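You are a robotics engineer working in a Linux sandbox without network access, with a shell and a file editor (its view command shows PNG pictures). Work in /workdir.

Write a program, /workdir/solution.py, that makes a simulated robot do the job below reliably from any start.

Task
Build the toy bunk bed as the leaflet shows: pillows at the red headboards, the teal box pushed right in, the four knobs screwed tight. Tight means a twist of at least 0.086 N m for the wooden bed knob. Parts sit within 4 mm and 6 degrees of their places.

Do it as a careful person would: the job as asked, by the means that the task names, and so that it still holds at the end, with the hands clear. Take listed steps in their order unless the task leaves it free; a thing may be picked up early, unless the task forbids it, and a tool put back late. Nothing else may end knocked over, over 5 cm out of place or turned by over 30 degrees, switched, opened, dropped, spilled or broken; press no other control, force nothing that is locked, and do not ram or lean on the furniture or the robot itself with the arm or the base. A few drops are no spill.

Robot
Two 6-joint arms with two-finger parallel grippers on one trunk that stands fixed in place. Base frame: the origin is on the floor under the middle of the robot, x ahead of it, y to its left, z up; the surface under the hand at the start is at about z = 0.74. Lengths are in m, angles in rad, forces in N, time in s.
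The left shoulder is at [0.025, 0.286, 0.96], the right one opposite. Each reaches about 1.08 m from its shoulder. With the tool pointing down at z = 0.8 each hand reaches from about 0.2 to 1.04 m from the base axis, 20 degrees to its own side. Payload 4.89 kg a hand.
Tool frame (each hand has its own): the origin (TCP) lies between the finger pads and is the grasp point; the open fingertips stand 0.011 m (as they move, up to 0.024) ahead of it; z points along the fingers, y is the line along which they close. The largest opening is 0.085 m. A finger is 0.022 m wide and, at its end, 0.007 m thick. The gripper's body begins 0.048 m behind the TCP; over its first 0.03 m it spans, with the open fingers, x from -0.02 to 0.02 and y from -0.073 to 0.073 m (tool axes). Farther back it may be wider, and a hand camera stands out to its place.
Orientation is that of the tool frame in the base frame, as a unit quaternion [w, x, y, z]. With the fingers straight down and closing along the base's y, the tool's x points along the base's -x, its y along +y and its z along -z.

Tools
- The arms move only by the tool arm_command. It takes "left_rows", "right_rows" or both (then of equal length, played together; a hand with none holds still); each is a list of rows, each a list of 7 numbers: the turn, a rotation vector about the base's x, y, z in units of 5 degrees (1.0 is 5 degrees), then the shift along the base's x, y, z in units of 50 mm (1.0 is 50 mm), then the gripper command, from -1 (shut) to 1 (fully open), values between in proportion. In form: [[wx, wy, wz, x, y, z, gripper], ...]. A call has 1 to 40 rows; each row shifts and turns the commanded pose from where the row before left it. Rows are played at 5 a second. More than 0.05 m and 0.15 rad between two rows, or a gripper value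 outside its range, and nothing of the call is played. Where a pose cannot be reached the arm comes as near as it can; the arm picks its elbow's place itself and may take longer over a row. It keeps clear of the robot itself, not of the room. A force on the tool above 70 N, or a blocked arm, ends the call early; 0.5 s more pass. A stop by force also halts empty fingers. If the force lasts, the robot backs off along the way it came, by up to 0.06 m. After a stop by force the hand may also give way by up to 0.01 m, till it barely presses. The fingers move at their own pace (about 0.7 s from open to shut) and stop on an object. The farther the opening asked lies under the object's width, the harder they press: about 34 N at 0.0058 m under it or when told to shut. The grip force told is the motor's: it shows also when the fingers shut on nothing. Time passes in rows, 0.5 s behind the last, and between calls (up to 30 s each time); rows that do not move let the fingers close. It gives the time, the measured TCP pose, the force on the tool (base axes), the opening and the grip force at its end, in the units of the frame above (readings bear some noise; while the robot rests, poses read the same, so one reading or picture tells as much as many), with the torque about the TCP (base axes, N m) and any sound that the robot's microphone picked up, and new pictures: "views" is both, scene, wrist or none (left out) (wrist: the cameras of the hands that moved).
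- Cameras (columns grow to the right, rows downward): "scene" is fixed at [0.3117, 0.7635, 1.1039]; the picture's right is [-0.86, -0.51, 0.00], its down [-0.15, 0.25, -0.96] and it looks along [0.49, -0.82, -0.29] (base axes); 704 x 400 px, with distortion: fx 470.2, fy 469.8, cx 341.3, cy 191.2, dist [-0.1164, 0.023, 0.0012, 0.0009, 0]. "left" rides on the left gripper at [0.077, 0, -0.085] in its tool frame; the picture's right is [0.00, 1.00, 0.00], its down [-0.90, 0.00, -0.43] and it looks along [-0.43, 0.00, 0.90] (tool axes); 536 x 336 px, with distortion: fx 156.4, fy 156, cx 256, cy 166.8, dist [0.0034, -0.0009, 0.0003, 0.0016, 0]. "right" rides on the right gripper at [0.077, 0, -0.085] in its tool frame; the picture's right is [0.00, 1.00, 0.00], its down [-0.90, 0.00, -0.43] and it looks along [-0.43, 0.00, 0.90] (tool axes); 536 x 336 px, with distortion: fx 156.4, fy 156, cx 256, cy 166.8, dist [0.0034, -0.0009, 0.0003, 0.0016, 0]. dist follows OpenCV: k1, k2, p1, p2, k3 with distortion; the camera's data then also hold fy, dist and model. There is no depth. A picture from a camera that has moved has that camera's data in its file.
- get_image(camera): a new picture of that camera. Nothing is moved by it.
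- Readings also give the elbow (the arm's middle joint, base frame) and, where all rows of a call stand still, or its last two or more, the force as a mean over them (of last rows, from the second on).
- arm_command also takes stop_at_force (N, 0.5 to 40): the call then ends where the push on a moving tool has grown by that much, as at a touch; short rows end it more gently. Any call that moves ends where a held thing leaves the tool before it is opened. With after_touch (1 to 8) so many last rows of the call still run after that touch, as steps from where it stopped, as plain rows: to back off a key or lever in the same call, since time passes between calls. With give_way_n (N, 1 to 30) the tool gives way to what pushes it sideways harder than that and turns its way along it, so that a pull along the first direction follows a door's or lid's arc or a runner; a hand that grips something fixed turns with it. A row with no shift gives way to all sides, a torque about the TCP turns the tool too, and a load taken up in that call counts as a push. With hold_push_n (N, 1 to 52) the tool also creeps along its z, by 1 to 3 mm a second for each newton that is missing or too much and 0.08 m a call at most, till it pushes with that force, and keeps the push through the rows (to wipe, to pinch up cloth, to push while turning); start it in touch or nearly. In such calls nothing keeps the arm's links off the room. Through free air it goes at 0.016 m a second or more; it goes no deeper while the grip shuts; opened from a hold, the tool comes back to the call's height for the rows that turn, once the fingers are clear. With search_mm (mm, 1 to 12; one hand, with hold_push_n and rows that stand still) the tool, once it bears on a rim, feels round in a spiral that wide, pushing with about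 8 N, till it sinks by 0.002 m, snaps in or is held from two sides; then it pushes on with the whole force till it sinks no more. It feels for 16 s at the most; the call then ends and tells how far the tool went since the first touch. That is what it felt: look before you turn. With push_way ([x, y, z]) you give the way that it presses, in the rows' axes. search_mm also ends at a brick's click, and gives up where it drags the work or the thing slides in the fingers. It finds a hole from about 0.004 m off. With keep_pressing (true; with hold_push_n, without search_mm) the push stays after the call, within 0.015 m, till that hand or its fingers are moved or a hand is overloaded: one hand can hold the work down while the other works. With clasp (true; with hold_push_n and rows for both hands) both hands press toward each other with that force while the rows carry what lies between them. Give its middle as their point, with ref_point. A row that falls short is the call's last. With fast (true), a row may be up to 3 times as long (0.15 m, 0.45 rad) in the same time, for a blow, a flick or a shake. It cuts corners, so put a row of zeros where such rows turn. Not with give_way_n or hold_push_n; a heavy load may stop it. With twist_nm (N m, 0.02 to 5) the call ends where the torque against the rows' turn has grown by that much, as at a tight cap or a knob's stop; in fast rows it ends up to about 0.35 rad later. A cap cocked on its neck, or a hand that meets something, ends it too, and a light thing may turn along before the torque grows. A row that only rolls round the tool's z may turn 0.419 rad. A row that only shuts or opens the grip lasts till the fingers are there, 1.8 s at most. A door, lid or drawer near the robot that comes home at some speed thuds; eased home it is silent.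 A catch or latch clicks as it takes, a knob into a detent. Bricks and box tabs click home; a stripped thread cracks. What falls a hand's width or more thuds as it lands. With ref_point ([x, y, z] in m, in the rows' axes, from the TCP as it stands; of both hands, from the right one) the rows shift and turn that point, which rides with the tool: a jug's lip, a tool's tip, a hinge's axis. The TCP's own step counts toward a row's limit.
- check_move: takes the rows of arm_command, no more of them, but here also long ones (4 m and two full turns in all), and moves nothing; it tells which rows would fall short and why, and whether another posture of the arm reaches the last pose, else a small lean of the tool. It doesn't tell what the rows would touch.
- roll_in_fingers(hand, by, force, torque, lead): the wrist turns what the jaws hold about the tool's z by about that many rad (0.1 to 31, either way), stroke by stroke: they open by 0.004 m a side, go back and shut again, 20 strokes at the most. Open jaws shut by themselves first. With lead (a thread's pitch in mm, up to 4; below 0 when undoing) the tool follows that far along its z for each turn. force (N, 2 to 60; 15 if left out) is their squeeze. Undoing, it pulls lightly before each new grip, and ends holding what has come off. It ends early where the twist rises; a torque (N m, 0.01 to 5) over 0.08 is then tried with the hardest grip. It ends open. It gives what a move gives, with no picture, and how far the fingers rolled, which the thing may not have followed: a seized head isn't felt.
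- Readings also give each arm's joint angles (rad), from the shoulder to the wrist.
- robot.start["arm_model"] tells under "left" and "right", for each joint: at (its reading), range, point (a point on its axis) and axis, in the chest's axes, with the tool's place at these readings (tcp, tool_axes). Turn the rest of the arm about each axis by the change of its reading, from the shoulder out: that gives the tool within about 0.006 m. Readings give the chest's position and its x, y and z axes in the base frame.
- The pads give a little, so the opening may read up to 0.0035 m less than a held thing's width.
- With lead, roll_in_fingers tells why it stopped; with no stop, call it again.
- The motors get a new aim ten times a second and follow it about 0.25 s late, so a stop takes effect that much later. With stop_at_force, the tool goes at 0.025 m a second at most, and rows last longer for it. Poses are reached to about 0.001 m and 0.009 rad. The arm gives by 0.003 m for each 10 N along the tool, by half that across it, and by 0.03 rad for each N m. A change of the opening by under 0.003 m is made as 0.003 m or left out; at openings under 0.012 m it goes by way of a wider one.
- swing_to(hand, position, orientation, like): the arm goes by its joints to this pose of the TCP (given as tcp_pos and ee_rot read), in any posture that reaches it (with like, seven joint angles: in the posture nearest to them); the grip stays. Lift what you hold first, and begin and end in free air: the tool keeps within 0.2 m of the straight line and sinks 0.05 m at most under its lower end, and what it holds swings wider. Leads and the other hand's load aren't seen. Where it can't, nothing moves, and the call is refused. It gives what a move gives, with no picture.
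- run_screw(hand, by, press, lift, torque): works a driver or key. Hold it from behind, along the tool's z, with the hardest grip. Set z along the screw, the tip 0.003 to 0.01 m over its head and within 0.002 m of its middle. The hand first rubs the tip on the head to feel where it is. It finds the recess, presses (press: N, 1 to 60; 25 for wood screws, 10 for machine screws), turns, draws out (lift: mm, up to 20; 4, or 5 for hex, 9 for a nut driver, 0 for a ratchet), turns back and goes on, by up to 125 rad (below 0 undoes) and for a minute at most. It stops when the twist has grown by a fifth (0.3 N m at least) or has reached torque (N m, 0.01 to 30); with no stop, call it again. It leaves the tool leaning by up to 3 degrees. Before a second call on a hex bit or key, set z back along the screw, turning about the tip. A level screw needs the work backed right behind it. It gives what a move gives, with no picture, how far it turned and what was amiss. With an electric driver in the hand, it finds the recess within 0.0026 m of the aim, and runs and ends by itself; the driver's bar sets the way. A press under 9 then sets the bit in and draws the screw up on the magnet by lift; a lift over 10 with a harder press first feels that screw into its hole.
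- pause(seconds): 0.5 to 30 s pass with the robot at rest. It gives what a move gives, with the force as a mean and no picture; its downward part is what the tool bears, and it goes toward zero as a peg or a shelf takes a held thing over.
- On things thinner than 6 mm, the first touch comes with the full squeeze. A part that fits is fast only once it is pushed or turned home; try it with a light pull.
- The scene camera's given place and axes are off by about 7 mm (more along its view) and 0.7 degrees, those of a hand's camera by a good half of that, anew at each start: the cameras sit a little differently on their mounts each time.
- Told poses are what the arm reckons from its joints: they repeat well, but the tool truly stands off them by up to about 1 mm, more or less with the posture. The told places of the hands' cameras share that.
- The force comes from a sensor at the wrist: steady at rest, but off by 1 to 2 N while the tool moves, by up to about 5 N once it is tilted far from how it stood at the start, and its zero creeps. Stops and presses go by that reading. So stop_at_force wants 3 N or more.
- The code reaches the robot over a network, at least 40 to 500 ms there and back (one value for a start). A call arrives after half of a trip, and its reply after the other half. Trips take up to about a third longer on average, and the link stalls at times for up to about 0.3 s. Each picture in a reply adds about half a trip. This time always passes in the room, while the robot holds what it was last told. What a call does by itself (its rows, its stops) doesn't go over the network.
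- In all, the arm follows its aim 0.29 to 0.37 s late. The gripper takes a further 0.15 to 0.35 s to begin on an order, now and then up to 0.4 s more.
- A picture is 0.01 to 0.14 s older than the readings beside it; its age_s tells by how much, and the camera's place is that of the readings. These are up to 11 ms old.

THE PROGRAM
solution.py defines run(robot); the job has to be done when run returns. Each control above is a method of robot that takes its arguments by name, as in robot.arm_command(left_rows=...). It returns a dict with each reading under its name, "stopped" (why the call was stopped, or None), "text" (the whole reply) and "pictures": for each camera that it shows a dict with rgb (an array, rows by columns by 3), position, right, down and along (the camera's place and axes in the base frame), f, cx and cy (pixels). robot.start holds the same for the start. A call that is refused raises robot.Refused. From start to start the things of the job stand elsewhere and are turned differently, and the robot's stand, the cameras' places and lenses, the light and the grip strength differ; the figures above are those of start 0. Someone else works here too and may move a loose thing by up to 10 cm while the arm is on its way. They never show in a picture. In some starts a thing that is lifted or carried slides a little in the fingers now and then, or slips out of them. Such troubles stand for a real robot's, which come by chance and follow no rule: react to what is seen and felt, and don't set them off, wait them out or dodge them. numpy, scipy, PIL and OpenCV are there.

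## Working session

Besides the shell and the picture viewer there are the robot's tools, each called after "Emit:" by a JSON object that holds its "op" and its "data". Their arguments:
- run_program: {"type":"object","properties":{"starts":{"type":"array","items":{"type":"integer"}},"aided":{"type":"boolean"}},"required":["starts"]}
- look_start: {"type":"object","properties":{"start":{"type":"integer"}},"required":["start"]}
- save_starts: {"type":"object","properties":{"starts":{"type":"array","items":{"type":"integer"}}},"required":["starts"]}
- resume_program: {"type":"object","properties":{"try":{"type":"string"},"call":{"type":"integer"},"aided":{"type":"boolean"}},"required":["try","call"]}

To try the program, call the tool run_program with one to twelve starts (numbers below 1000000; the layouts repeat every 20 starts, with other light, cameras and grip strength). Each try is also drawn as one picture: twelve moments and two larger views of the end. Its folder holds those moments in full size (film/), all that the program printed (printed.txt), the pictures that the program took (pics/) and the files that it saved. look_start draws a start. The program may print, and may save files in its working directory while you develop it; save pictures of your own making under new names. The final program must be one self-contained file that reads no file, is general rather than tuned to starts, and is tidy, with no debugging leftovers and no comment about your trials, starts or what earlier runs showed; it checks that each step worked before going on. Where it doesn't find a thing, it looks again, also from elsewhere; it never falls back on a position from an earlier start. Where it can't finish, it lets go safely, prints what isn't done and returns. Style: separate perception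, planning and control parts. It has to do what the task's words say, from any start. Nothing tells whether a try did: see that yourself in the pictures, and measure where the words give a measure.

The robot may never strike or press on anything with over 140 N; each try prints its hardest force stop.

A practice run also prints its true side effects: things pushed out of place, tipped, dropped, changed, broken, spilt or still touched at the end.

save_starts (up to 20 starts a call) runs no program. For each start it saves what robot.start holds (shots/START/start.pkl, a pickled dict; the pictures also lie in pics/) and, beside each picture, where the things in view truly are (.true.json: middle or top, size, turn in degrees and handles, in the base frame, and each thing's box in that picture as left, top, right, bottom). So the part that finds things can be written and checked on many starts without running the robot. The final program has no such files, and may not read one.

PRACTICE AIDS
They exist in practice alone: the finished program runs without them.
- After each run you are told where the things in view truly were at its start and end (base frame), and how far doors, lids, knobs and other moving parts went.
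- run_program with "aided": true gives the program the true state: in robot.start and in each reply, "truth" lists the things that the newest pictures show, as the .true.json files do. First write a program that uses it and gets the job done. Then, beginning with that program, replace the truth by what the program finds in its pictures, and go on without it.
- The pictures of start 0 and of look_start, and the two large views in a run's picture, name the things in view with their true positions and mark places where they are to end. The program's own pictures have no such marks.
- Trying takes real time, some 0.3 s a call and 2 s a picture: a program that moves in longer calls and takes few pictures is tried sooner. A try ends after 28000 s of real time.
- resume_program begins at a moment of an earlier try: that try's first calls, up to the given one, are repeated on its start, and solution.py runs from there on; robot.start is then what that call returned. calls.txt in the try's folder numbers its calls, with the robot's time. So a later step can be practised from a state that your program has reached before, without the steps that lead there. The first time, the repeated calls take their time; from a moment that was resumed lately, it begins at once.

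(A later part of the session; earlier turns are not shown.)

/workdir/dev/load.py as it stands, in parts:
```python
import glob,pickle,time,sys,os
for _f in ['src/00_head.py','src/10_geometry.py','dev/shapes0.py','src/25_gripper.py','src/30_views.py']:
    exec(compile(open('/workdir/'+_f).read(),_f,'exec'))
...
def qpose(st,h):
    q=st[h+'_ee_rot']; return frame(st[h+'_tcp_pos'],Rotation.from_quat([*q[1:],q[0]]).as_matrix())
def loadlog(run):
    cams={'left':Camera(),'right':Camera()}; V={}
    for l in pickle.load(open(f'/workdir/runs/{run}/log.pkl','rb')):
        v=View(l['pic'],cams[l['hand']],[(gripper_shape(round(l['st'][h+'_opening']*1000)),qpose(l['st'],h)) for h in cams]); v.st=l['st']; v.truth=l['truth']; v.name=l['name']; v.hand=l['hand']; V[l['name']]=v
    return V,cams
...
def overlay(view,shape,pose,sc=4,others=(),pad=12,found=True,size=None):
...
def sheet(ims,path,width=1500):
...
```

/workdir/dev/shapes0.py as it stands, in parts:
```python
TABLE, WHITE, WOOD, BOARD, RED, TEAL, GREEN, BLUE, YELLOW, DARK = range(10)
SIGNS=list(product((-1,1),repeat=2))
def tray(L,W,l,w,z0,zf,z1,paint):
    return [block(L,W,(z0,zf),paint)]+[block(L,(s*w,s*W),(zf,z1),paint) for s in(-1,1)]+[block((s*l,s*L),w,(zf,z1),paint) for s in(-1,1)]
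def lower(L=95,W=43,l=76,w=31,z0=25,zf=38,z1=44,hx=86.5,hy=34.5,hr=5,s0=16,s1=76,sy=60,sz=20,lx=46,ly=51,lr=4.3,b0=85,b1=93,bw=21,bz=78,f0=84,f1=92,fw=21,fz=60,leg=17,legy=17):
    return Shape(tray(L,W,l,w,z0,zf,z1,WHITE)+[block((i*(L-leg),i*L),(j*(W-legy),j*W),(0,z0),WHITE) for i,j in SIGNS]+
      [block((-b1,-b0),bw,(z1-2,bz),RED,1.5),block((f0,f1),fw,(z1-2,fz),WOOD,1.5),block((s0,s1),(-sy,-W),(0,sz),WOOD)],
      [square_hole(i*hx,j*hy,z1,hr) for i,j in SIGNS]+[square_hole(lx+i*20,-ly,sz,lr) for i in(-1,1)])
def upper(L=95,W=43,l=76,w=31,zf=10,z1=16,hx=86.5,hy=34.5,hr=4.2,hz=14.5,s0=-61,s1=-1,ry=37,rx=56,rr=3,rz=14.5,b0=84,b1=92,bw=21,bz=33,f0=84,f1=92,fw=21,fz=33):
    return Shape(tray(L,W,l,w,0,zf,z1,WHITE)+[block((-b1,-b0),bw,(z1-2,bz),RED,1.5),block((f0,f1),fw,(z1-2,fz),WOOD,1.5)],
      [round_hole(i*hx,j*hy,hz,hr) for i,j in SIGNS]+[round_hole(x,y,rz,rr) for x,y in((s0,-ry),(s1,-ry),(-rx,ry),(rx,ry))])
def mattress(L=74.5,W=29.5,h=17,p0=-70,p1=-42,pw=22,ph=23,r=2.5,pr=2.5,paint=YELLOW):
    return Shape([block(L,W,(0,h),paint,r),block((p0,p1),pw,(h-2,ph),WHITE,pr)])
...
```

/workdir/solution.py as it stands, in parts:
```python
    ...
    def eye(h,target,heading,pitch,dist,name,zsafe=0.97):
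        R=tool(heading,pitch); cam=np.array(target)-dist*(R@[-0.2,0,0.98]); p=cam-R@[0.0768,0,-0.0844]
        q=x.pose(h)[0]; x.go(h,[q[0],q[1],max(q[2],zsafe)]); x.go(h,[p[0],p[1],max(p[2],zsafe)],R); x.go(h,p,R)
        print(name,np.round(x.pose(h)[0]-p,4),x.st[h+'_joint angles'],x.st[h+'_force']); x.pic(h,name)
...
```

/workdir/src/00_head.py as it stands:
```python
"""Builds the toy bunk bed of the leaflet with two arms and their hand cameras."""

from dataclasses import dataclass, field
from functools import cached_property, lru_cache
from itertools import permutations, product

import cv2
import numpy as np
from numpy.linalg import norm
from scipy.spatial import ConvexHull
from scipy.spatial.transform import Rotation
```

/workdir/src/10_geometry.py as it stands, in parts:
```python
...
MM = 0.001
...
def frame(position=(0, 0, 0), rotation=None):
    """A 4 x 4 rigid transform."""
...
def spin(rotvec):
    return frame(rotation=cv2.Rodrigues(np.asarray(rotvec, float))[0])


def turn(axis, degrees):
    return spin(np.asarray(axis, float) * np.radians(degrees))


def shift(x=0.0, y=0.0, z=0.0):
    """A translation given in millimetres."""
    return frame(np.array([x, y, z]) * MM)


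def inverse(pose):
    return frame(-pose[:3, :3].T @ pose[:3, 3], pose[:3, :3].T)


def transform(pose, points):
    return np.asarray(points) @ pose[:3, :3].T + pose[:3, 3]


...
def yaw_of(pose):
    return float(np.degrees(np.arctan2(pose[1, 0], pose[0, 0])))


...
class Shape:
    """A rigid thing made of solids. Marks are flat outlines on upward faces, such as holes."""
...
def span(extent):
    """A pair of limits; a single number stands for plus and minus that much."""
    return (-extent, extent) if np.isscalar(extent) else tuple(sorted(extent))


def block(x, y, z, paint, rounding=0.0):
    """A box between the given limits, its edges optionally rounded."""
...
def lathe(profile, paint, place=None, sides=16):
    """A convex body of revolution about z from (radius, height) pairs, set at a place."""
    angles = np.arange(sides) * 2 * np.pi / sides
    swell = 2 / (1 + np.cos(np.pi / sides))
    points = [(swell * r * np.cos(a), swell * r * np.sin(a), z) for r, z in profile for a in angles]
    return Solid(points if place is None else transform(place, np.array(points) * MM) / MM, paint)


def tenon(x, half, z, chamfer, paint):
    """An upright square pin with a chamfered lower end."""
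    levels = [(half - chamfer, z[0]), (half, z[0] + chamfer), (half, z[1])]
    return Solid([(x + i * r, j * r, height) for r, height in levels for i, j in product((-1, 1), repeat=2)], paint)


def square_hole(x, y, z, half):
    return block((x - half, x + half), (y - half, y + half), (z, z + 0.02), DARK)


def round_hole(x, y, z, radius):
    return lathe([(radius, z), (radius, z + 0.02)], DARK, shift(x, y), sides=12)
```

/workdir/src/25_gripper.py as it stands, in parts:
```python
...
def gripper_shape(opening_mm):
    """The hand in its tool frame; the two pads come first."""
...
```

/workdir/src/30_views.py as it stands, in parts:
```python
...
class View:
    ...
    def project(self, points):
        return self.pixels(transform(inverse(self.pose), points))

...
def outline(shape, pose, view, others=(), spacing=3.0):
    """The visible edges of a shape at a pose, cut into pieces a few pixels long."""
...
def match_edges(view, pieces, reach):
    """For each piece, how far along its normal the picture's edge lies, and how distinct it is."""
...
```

View /workdir/v/a.png

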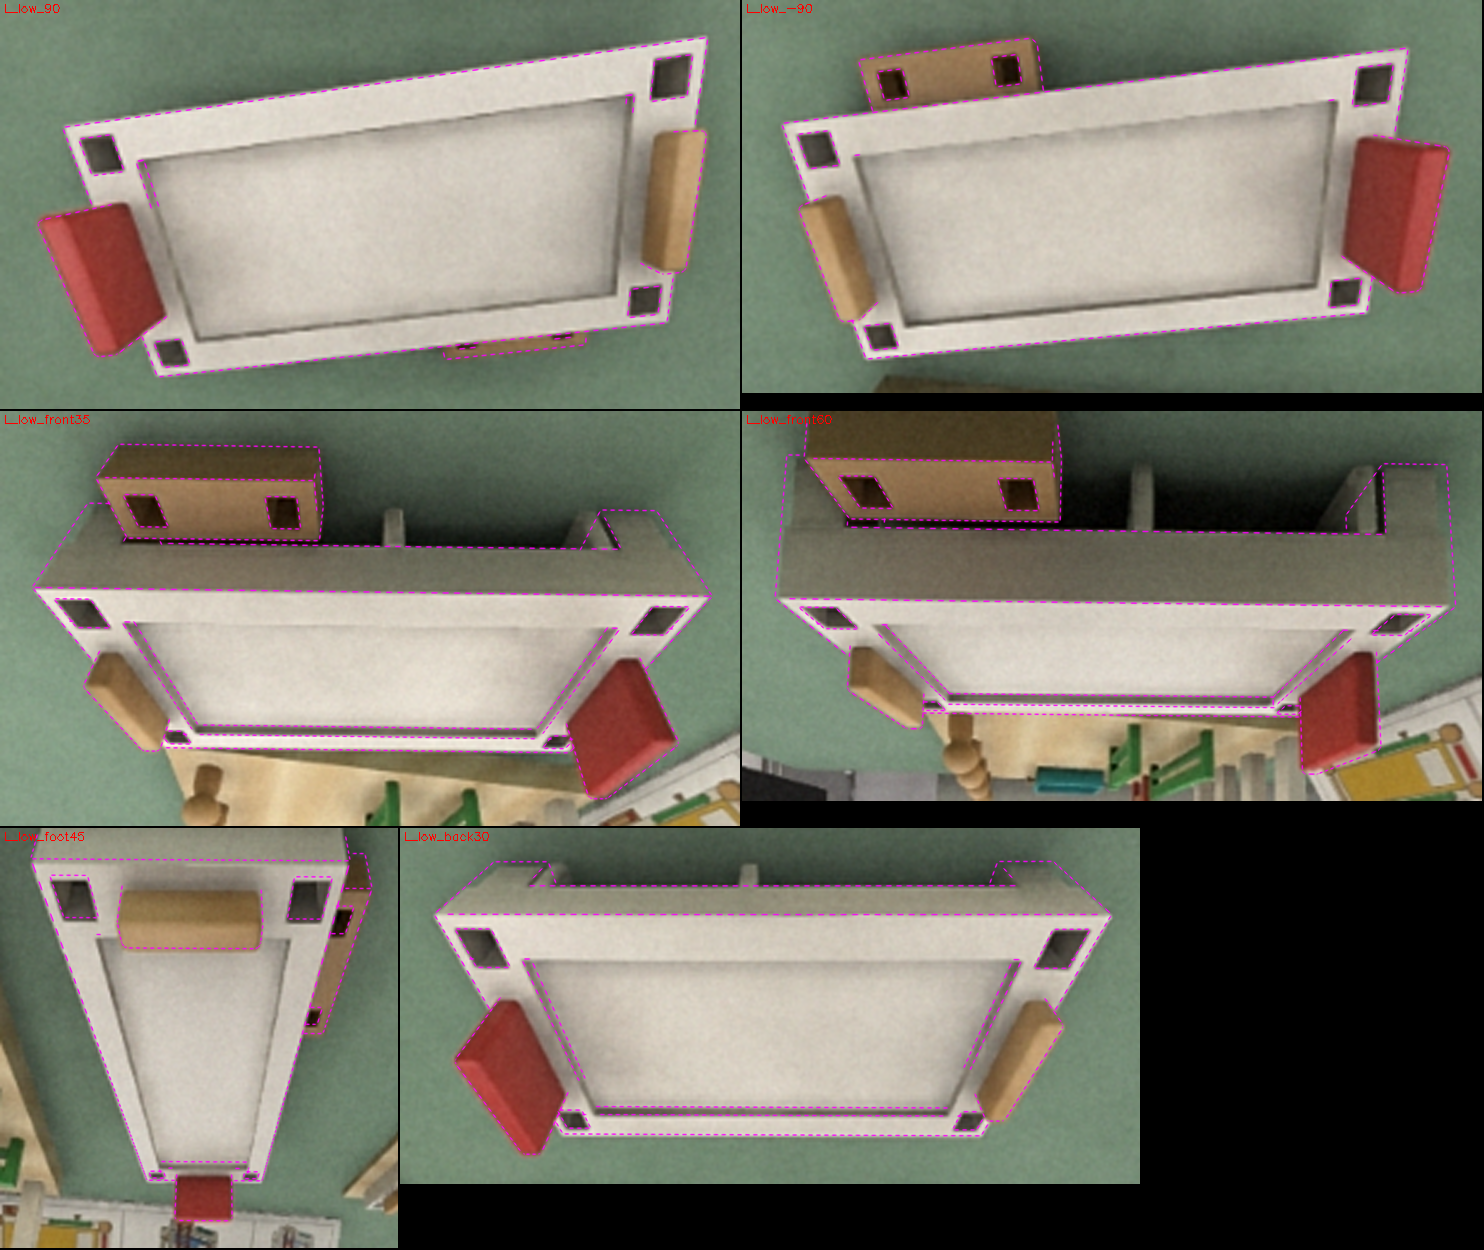

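```bash
cd /workdir; python3 - <<'EOF'
import re
s=open('dev/shapes0.py').read()
a=s.index('def lower'); b=s.index('def upper')
s=s[:a]+'''def lower(L=95,W=43,l=76,w=31,z0=22,zf=38,z1=43,hx=86,hy=34,hr=5.3,s0=16,s1=76,sy=60,sz=19,lx=46,ly=51,lr=4.5,b0=82,b1=90,bw=20,bz=78,f0=82,f1=90,fw=20,fz=59,leg=18,legy=18,g0=-73,g1=-69,g2=-9,g3=-5,gy=43,gb=43):
    return Shape(tray(L,W,l,w,z0,zf,z1,WHITE)+[block((i*(L-leg),i*L),(j*(W-legy),j*W),(0,z0),WHITE) for i,j in SIGNS]+
      [block((-b1,-b0),bw,(z1-2,bz),RED,2),block((f0,f1),fw,(z1-2,fz),WOOD,2),block((s0,s1),(-sy,-W),(0,sz),WOOD),block((g0,g1),(-gy,gb),(0,z0),WHITE),block((g2,g3),(-gy,gb),(0,z0),WHITE)],
      [square_hole(i*hx,j*hy,z1,hr) for i,j in SIGNS]+[square_hole(lx+i*20,-ly,sz,lr) for i in(-1,1)])
'''+s[b:]
s=s.replace('hx=86.5,hy=34.5,hr=4.2','hx=86,hy=34,hr=4.2').replace('b0=84,b1=92,bw=21,bz=33,f0=84,f1=92,fw=21','b0=82,b1=90,bw=20,bz=33,f0=82,f1=90,fw=20').replace('RED,1.5','RED,2').replace('WOOD,1.5)','WOOD,2)')
open('dev/shapes0.py','w').write(s)
s=open('dev/dims.py').read(); open('dev/dimlib.py','w').write(s[:s.index("if __name__")])
EOF
cat > dev/dims.py <<'EOF'
exec(open('/workdir/dev/dimlib.py').read())
V,cams=loadlog('005_start9')
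sel=lambda *p:[v for n,v in V.items() if n.startswith(p)]
L=sel('L_low'); R=sel('R_low')
G=[[tp(L[0],'lower',lower()),L],[tp(L[0],'lower',lower()),R]]
C=[cams['left'],cams['right']]
joint(lower,{},'',G,C,iters=(6,6,4,4,3),verbose=False)
D=joint(lower,{},'g0 g1 g2 g3 gy gb',G,C,dof=range(6))
for v in L+R:
    g=[[G[0][0] if v in L else G[1][0],[v]]]; P=g[0][0]; joint(lower,D,'',g,(),dof=(0,1,2,5),verbose=False,iters=(2,1.5,1.5)); print(v.name,(g[0][0]-P)[:3,3]*1000,round(yaw_of(g[0][0])-yaw_of(P),2))
saved=[c.correction for c in C]; import copy
G2=[[g[0],[copy.copy(v) for v in g[1]]] for g in G]; joint(lower,D,'',G2,C,dof=range(6),lens=True)
for c,s in zip(C,saved): c.correction=s
ims=[overlay(V['L_low_front60'],lower(**D),G[0][0],size=(740,420))]
U=sel('L_upper'); g=[[tp(U[0],'upper',upper()),U]]; joint(upper,{},'',g,verbose=False)
D=joint(upper,{},'W l w zf z1 hx hy hr hz s0 s1 ry rx rr rz b0 b1 bw bz f0 f1 fw fz',g); ims+=[overlay(v,upper(**D),g[0][0],size=(740,420)) for v in U[:3]]
for n in('yellow','blue'):
    U=sel('L_'+n); g=[[tp(U[0],n,mattress()),U]]; joint(mattress,{},'',g,verbose=False)
    D=joint(mattress,{},'L W h p0 p1 pw ph',g); ims+=[overlay(v,mattress(**D),g[0][0],size=(500,420)) for v in U[1:3]]
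sheet(ims,'/workdir/v/a.png')
pickle.dump(saved,open('/workdir/dev/cam9.pkl','wb'))
EOF
python3 dev/dims.py
```

```text
lower med|r| 0.19 g0=-74.89 g1=-69.34 g2=-10.45 g3=-4.68 gy=42.48 gb=42.56
   per view L_low_hi:0.11 L_low_a:0.17 L_low_90:0.24 L_low_-5:0.15 L_low_-90:0.14 L_low_front35:0.18 L_low_front60:0.44 L_low_foot45:0.26 L_low_back30:0.52 R_low_hi:0.10 R_low_90_0:0.13 R_low_0_0:0.12 R_low_0_35:0.15 R_low_-90_0:0.12
   pose [612.701  86.866 739.247] -173.5 0.14
   pose [612.303  85.812 739.661] -173.09 0.22
   cam [-0.564 -2.228  3.67 ] [ 0.2   -0.038 -0.143]
   cam [ 4.163 -4.23  -0.687] [-0.233  0.277 -0.098]
L_low_hi [-0.077 -0.026  0.179] 0.01
L_low_a [ 0.036  0.143 -0.099] -0.03
L_low_90 [-0.093 -0.223  0.067] 0.02
L_low_-5 [-0.067 -0.119  0.211] -0.03
L_low_-90 [ 0.067 -0.016  0.363] 0.0
L_low_front35 [ 0.072 -0.363 -0.285] 0.03
L_low_front60 [ 0.187 -0.714 -0.807] 0.04
L_low_foot45 [0.79  0.012 0.841] 0.1
L_low_back30 [-0.06  -0.051  0.951] -0.09
R_low_hi [-0.07  -0.122 -0.11 ] -0.04
R_low_90_0 [-0.033  0.048 -0.019] 0.02
R_low_0_0 [-0.032  0.053 -0.036] -0.03
R_low_0_35 [ 0.014 -0.126 -0.05 ] -0.05
R_low_-90_0 [0.136 0.038 0.058] 0.03
lower med|r| 0.186 
   per view L_low_hi:0.10 L_low_a:0.17 L_low_90:0.23 L_low_-5:0.15 L_low_-90:0.15 L_low_front35:0.17 L_low_front60:0.43 L_low_foot45:0.23 L_low_back30:0.53 R_low_hi:0.09 R_low_90_0:0.12 R_low_0_0:0.12 R_low_0_35:0.15 R_low_-90_0:0.13
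   pose [612.704  86.871 739.206] -173.53 0.14
   pose [612.299  85.811 739.537] -173.1 0.23
   cam [-0.572 -2.177  3.277] [ 0.159 -0.107 -0.13 ]
   cam [ 4.199 -4.197 -0.973] [-0.266  0.201 -0.111]
   lens [156.829 156.428] [255.779 166.991]
upper med|r| 0.176 W=42.74 l=75.90 w=30.99 zf=12.35 z1=17.34 hx=85.73 hy=33.91 hr=4.49 hz=16.12 s0=-59.62 s1=0.32 ry=36.93 rx=55.84 rr=3.25 rz=15.97 b0=82.17 b1=89.85 bw=19.93 bz=32.60 f0=81.58 f1=90.01 fw=19.53 fz=32.27
   per view L_upper_0_0:0.17 L_upper_80_20:0.22 L_upper_0_35:0.12 L_upper_-80_20:0.25
   pose [730.865 357.304 748.513] -88.52 0.0
mattress med|r| 0.252 L=73.98 W=28.92 h=16.31 p0=-69.73 p1=-41.07 pw=22.84 ph=23.17
   per view L_yellow_0_0:0.27 L_yellow_80_20:0.34 L_yellow_0_35:0.20 L_yellow_-80_20:0.24
   pose [629.882 354.263 747.785] -88.65 0.0
mattress med|r| 0.18 L=74.70 W=29.46 h=14.85 p0=-68.16 p1=-39.97 pw=23.10 ph=21.04
   per view L_blue_0_0:0.17 L_blue_80_20:0.21 L_blue_0_35:0.17 L_blue_-80_20:0.18
   pose [514.53  304.147 748.567] 63.2 0.0
```

View /workdir/v/a.png

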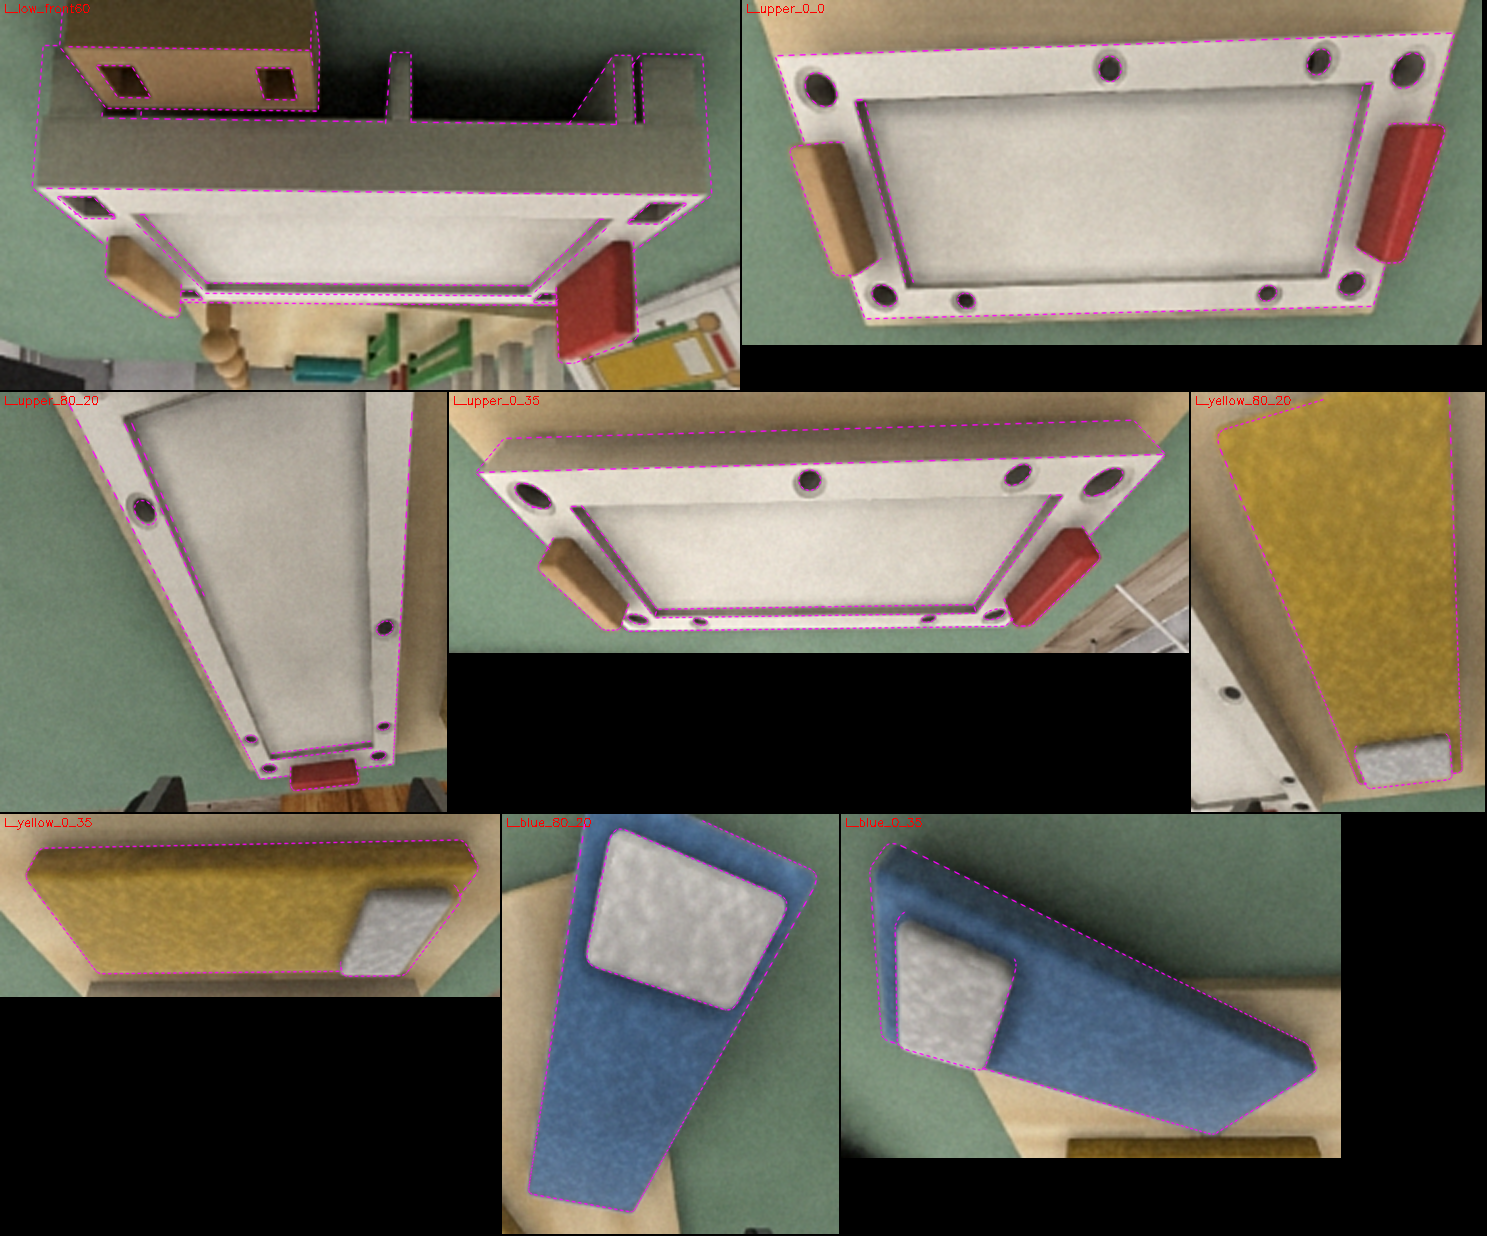

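```bash
cd /workdir; cat > dev/dims2.py <<'EOF'
exec(open('/workdir/dev/dimlib.py').read())
V,cams=loadlog('005_start9'); cams['left'].correction,cams['right'].correction=pickle.load(open('/workdir/dev/cam9.pkl','rb'))
H,c8=loadlog('004_start8')
sel=lambda *p:[v for n,v in V.items() if n.startswith(p)]
T0=V['R_rack_hi']; ims=[]
rack=[(Shape([block(2000,2000,(0,763),BOARD)]),np.eye(4))]
def held(n,fn,z,a,off=(0,0,0)):
    out=[]
    for s in 'ab':
        v=H[f'{n}_{s}']; P=qpose(v.st,'right')@turn(Y,180)@turn(Z,-a)@shift(-off[0],-off[1],-z)
        g=[[P,[v]]]; joint(fn,{},'',g,dof=(0,1,2),verbose=False,iters=(6,5,4,3,3,2)); out+=g
    return out
for n,fn,k,views,free,hz in (('knob',knob,1,('R_knob',),'r R zc',None),('box',box,0,('R_box','R_knob_0_40'),'W t h kz kr k0 k1 ks',None),
   ('short',rail,0,('R_short','R_knob','R_box_80'),'x p z0 a0 a1 b0 b1 t at',(45,0)),('post',post,1,('R_post','R_short_0_15','R_ladder_40'),'t z0 z1 w d',(92,90)),('ladder',ladder,0,('R_ladder','R_box_0_30','R_knob_0_40'),'x w r0 dr rt rh',(148,90))):
    U=sel(*views); g=[[tp(T0,n,fn(),k),U,rack]]; print('truth',g[0][0][:3,3]*1000); joint(fn,{},'',g,verbose=False)
    if hz: g+=held(n,fn,*hz)
    D=joint(fn,{},free,g,iters=(4,4,3,3,2,2,1.5,1.5)); ims+=[overlay(v,fn(**D),g[0][0],others=rack,size=(330,330),pad=6) for v in (U[1:4] if n=='short' else U[1:3])]
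    if hz: ims+=[overlay(k[1][0],fn(**D),k[0],size=(330,330),pad=6) for k in g[1:]]
sheet(ims,'/workdir/v/a.png')
EOF
python3 dev/dims2.py | grep -v "per view"
```

```text
truth [522.   -90.   762.53]
knob med|r| 0.075 r=7.86 R=10.89 zc=28.24
   pose [521.666 -89.898 761.819] -96.01 0.0
truth [ 603.973 -198.523  763.25 ]
box med|r| 0.24 W=35.77 t=3.35 h=17.85 kz=9.96 kr=4.73 k0=6.32 k1=8.95 ks=2.83
   pose [ 602.94  -198.663  763.171] -95.62 0.0
truth [642.  -62.  751.5]
rail med|r| 0.186 x=29.65 p=2.83 z0=11.42 a0=20.84 a1=25.95 b0=34.86 b1=46.11 t=3.85 at=3.81
   pose [641.964 -61.865 750.926] -95.77 0.0
   pose [421.763 -78.587 932.125] 0.4 0.41
   pose [421.88  -78.004 933.92 ] 60.44 0.34
truth [767. -95. 745.]
post med|r| 0.179 t=4.79 z0=17.57 z1=101.46 w=7.82 d=3.71
   pose [766.409 -94.463 744.606] -95.86 0.0
   pose [422.781 -64.286 923.288] -90.28 0.0
   pose [421.829 -76.521 926.136] -30.12 0.0
truth [ 692. -221.  747.]
ladder med|r| 0.166 x=19.95 w=3.76 r0=39.07 dr=23.04 rt=3.31 rh=2.64
   pose [ 691.399 -220.563  745.893] -95.84 0.0
   pose [422.053 -74.304 909.719] -90.26 0.23
   pose [420.857 -79.257 910.451] -29.43 0.11
```

View /workdir/v/a.png

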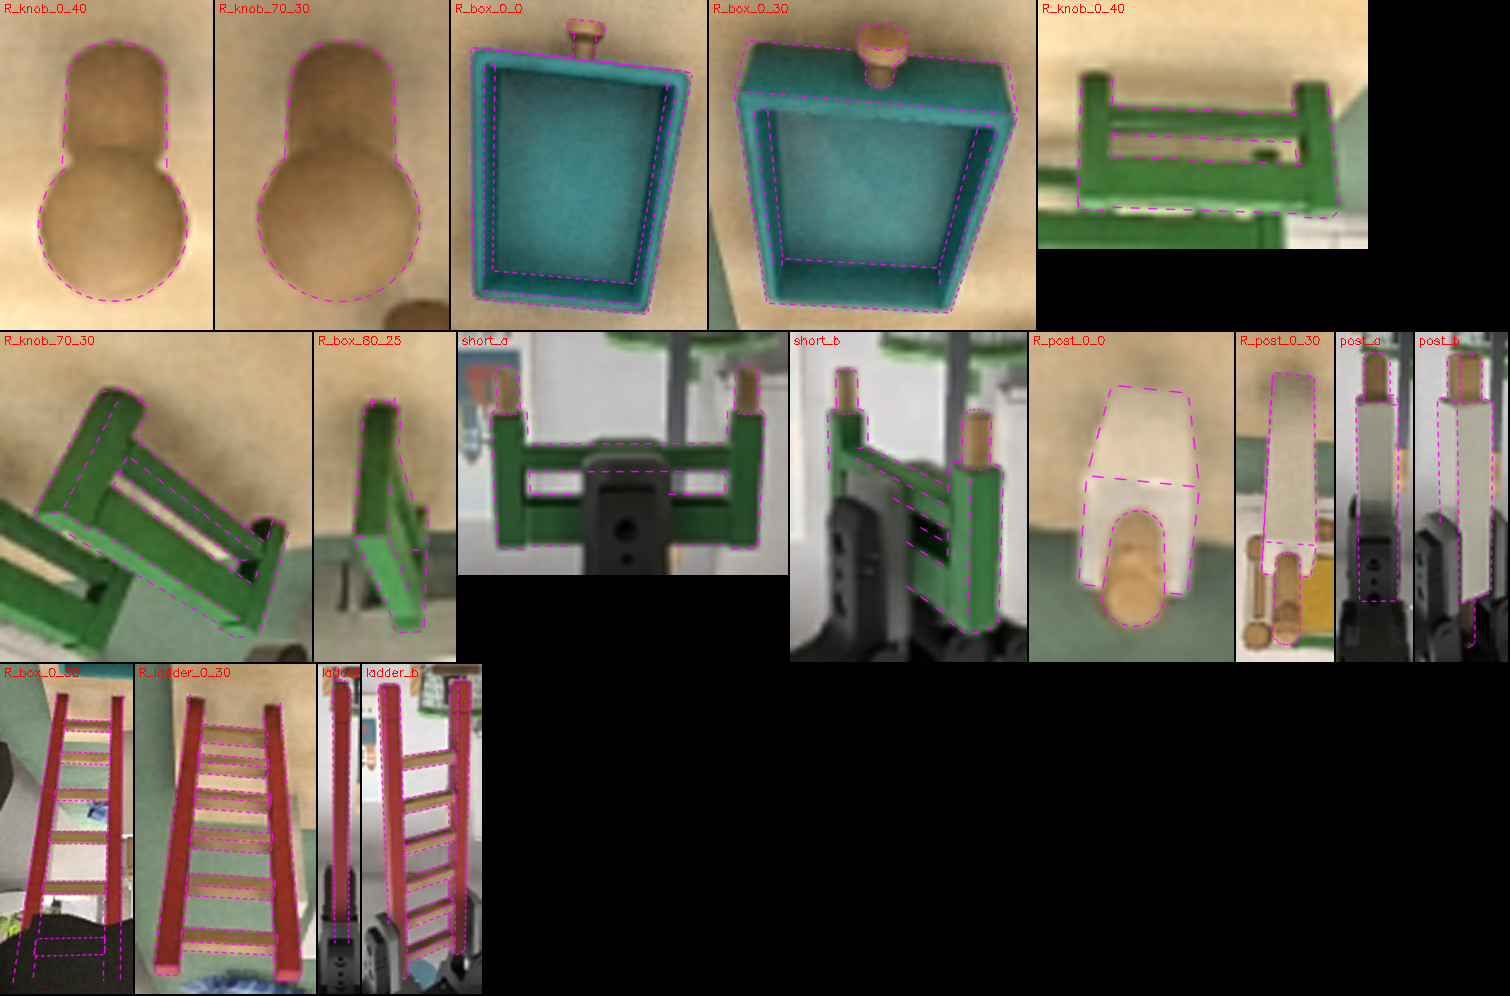

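```bash
cd /workdir; cat > src/20_shapes.py <<'EOF'
# ======================================================================================
# The shapes of the kit and of the hand, in millimetres
#
# Bunks and mattresses: x from head to foot, y from the front to the back, z up from the underside.
# ======================================================================================

TABLE, WHITE, WOOD, BOARD, RED, TEAL, GREEN, BLUE, YELLOW, DARK = range(10)

POST_HOLES = [(x, y) for y in (34, -34) for x in (-86, 86)]
LOWER_TOP, UPPER_TOP, RECESS_DEPTH = 43.3, 17.3, 5
POST_TENON, POST_SHOULDER, POST_LENGTH = 17.5, 101.5, 130
RAIL_PEG, LADDER_FOOT, STEP_TOP = 11, 16, 19.3
KNOB_BALL, KNOB_RADIUS = 28, 11
RACK_TOP, BOARD_TOP = 22.8, 8.8


def tray(outer, inner, bottom, floor, top, paint):
    """A floor with four walls; outer and inner are half sizes."""
    return ([block(*outer, (bottom, floor), paint)]
            + [block(outer[0], (s * inner[1], s * outer[1]), (floor, top), paint) for s in (-1, 1)]
            + [block((s * inner[0], s * outer[0]), inner[1], (floor, top), paint) for s in (-1, 1)])


def bunk_frame(bottom, top, head_top, foot_top):
    return tray((95, 43), (76, 31), bottom, top - RECESS_DEPTH, top, WHITE) + [
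        block((-90, -82), 20, (top - 2, head_top), RED, 2), block((82, 90), 20, (top - 2, foot_top), WOOD, 2)]


def lower_bunk_shape():
    legs = [block((x - 9, x + 9), (y - 9, y + 9), (0, 22), WHITE) for x, y in POST_HOLES]
    guides = [block(x, 42.5, (0, 22), WHITE) for x in ((-75, -69.5), (-10.5, -5))]
    step = block((16, 76), (-60, -43), (0, STEP_TOP), WOOD)
    holes = [square_hole(x, y, LOWER_TOP, 5.3) for x, y in POST_HOLES]
    return Shape(bunk_frame(22, LOWER_TOP, 78, 59.5) + legs + guides + [step],
                 holes + [square_hole(x, -51, STEP_TOP, 4.5) for x in (26, 66)])


def upper_bunk_shape():
    holes = [round_hole(x, y, 16, 4.5) for x, y in POST_HOLES]
    holes += [round_hole(x, y, 16, 3.25) for x, y in ((-60, -37), (0, -37), (-56, 37), (56, 37))]
    return Shape(bunk_frame(0, UPPER_TOP, 33, 33), holes)


def mattress_shape(paint):
    return Shape([block(74.5, 29.5, (0, 15.5), paint, 2.5), block((-69, -40.5), 23, (13, 22.3), WHITE, 2.5)])


def post_shape():
    dowel = lathe([(3.8, POST_SHOULDER), (3.8, POST_LENGTH - 1.5), (2.6, POST_LENGTH)], WOOD)
    return Shape([tenon(0, 4.9, (0, POST_TENON), 1.5, WOOD), block(7.9, 7.9, (POST_TENON, POST_SHOULDER), WHITE), dowel])


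def rail_shape(half_span):
    pegs = [lathe([(1.9, 0), (2.9, 1.2), (2.9, RAIL_PEG)], WOOD, shift(x), 12) for x in span(half_span)]
    stiles = [block((x - 4, x + 4), 4, (RAIL_PEG, 47), GREEN) for x in span(half_span)]
    bars = [block(half_span - 4, 3.8, z, GREEN) for z in ((20.6, 26), (35, 46))]
    return Shape(pegs + stiles + bars)


def ladder_shape():
    rungs = [block(16, 3.2, (z - 2.8, z + 2.8), WOOD) for z in range(39, 160, 23)]
    return Shape([tenon(x, 3.9, (0, 166), 1.2, RED) for x in (-20, 20)] + rungs)


def knob_shape():
    ball = [(KNOB_RADIUS * np.sin(a), KNOB_BALL + KNOB_RADIUS * np.cos(a)) for a in np.radians(range(8, 150, 15))]
    return Shape([lathe([(7.9, 0), (7.9, 21)], WOOD), lathe(ball, WOOD, sides=20)])


def box_shape():
    handle = shift(0, -36, 9.8) @ turn(X, 90)
    return Shape(tray((27.9, 35.8), (24.8, 32.7), 0, 3, 18.5, TEAL)
                 + [lathe([(r, z[0]), (r, z[1])], WOOD, handle, 12) for r, z in ((2.8, (0, 6.2)), (4.8, (6.2, 9)))])


EOF
cat src/25_gripper.py >> src/20_shapes.py; rm src/25_gripper.py
cat >> src/30_views.py <<'EOF'


@dataclass
class Sighting:
    """A shape in a view. Its pose is a function of the numbers being fitted."""
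    shape: Shape
    view: View
    place: Callable
    others: list = field(default_factory=list)


def fit(sightings, spread, reaches=(4, 3, 2, 1.5, 1.5)):
    """The numbers that lay the shapes' edges on the pictures' edges; each is 0 +- spread beforehand."""
    spread = np.asarray(spread, float)
    free = np.flatnonzero(spread)
    values = np.zeros(len(spread))
    for reach in reaches:
        slopes, misses, weights = [np.zeros((0, len(free)))], [[]], [[]]
        for seen in sightings:
            pieces = outline(seen.shape, seen.place(values), seen.view, seen.others)
            if len(pieces.points) < 3:
                continue
            miss, weight = match_edges(seen.view, pieces, reach)
            trials = [seen.place(values + 1e-3 * step) for step in np.diag(spread)[free]]
            moves = np.array([seen.view.project(transform(pose, pieces.points)) - pieces.pixels for pose in trials])
            slopes.append((moves * pieces.across).sum(2).T / 1e-3)
            misses.append(miss)
            weights.append(weight)
        slopes, misses, weights = np.vstack(slopes), np.concatenate(misses), np.concatenate(weights)
        so_far, step = values[free] / spread[free], np.zeros(len(free))
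        for tolerance in reach * np.array([1, 0.6, 0.4, 0.3, 0.25, 0.25]):
            weighted = slopes.T * (weights / (1 + ((misses - slopes @ step) / tolerance) ** 2))
            step = np.linalg.solve(weighted @ slopes + np.eye(len(free)), weighted @ misses - so_far)
        values[free] += step * spread[free]
    return values


def spreads(mm, degrees):
    """Six spreads for a shift and a turn."""
    return np.concatenate([np.broadcast_to(mm, 3) * MM, np.radians(np.broadcast_to(degrees, 3))])


def displaced(pose, twist, pivot):
    """The pose after a small shift and turn (six numbers, base axes) about its own point."""
    centre = transform(pose, pivot)
    return frame(centre + twist[:3]) @ spin(twist[3:]) @ frame(-centre) @ pose


def fit_pose(shape, pose, views, spread, others=(), reaches=(4, 3, 2, 1.5, 1.5)):
    def place(twist):
        return displaced(pose, twist, shape.middle)

    return place(fit([Sighting(shape, view, place, others) for view in views], spread, reaches))
EOF
sed -i 's/^from itertools.*/&\nfrom typing import Callable/' src/00_head.py
python3 - <<'EOF'
s=open('/workdir/dev/load.py').read()
s=s.replace("['src/00_head.py','src/10_geometry.py','dev/shapes0.py','src/25_gripper.py','src/30_views.py']","sorted(f[9:] for f in glob.glob('/workdir/src/*.py'))")
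open('/workdir/dev/load.py','w').write(s)
EOF
cat > dev/t1.py <<'EOF'
exec(open('/workdir/dev/dimlib.py').read())
V,cams=loadlog('005_start9'); cams['left'].correction,cams['right'].correction=pickle.load(open('/workdir/dev/cam9.pkl','rb'))
ims=[]
def pads(h=42.6,tip=11,t=7.5,w=11,l=37.5): return Shape([block(w,(s*h,s*(h+t)),(tip-l,tip),DARK) for s in(-1,1)])
for n in('L_low_hi','R_low_hi'):
    v=V[n]; v.blockers=[]; print(v.st[v.hand+'_opening'])
    ims.append(overlay(v,gripper_shape(85),v.tool,size=(740,500)))
# rack and board sizes
def rack(L=110,W=140,h=22.8): return Shape([block(L,W,(0,h),BOARD)])
U=[V[n] for n in('R_rack_hi','R_low_hi','R_knob_0_40','R_end','R_low_0_35','R_post_70_30','R_knob_70_30')]
ks=[t for t in U[0].truth if 'knob' in t['name']]; P=frame(np.mean([t['centre'] for t in ks],0))@turn(Z,-95.8)@shift(0,120,0); P[2,3]=0.7395
g=[[P,U]]; D=joint(rack,{},'L W',g,iters=(6,6,4,4)); D=joint(rack,D,'L W h',g); ims.append(overlay(U[0],rack(**D),g[0][0],size=(500,400)))
for t in U[0].truth[4:]: print(t['name'],transform(inverse(g[0][0]),t['centre'])*1000)
U=[V[n] for n in('L_board_hi','L_low_hi','L_blue_0_35','L_yellow_0_35','L_upper_0_0','L_upper_80_20')]
P=frame([0.65,0.353,0.7395])@turn(Z,-88.5); g=[[P,U]]; D=joint(rack,dict(L=105,W=130,h=8.8),'L W',g,iters=(12,12,8,6,6,4,4,2,2)); ims.append(overlay(U[0],rack(**D),g[0][0],size=(500,400)))
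sheet(ims,'/workdir/v/a.png')
EOF
python3 dev/t1.py | grep -v "per view"
```

```text
0.0851
0.0851
rack med|r| 0.244 L=114.93 W=144.56
   pose [ 639.933 -131.98   738.953] -95.66 0.0
rack med|r| 0.15 L=114.96 W=144.90 h=22.48
   pose [ 640.149 -131.944  739.374] -95.66 0.0
toy bed post [-97.44  121.832  70.626]
toy bed post [-49.28  122.587  70.626]
toy bed post [ -2.016 122.249  70.626]
toy bed post [ 46.243 122.009  70.626]
long guard rail [-45.161  50.642  35.626]
short guard rail [-69.785  -5.059  35.626]
toy ladder [83.506 60.385 90.626]
toy bed box [ 69.794 -34.431  33.626]
wooden bed knob [ -90.381 -121.66    42.626]
wooden bed knob [ -30.082 -121.711   42.626]
wooden bed knob [  30.217 -121.762   42.626]
wooden bed knob [  89.521 -121.911   42.626]
rack med|r| 0.256 L=108.73 W=131.08
   pose [651.916 355.181 739.329] -88.56 0.0
```

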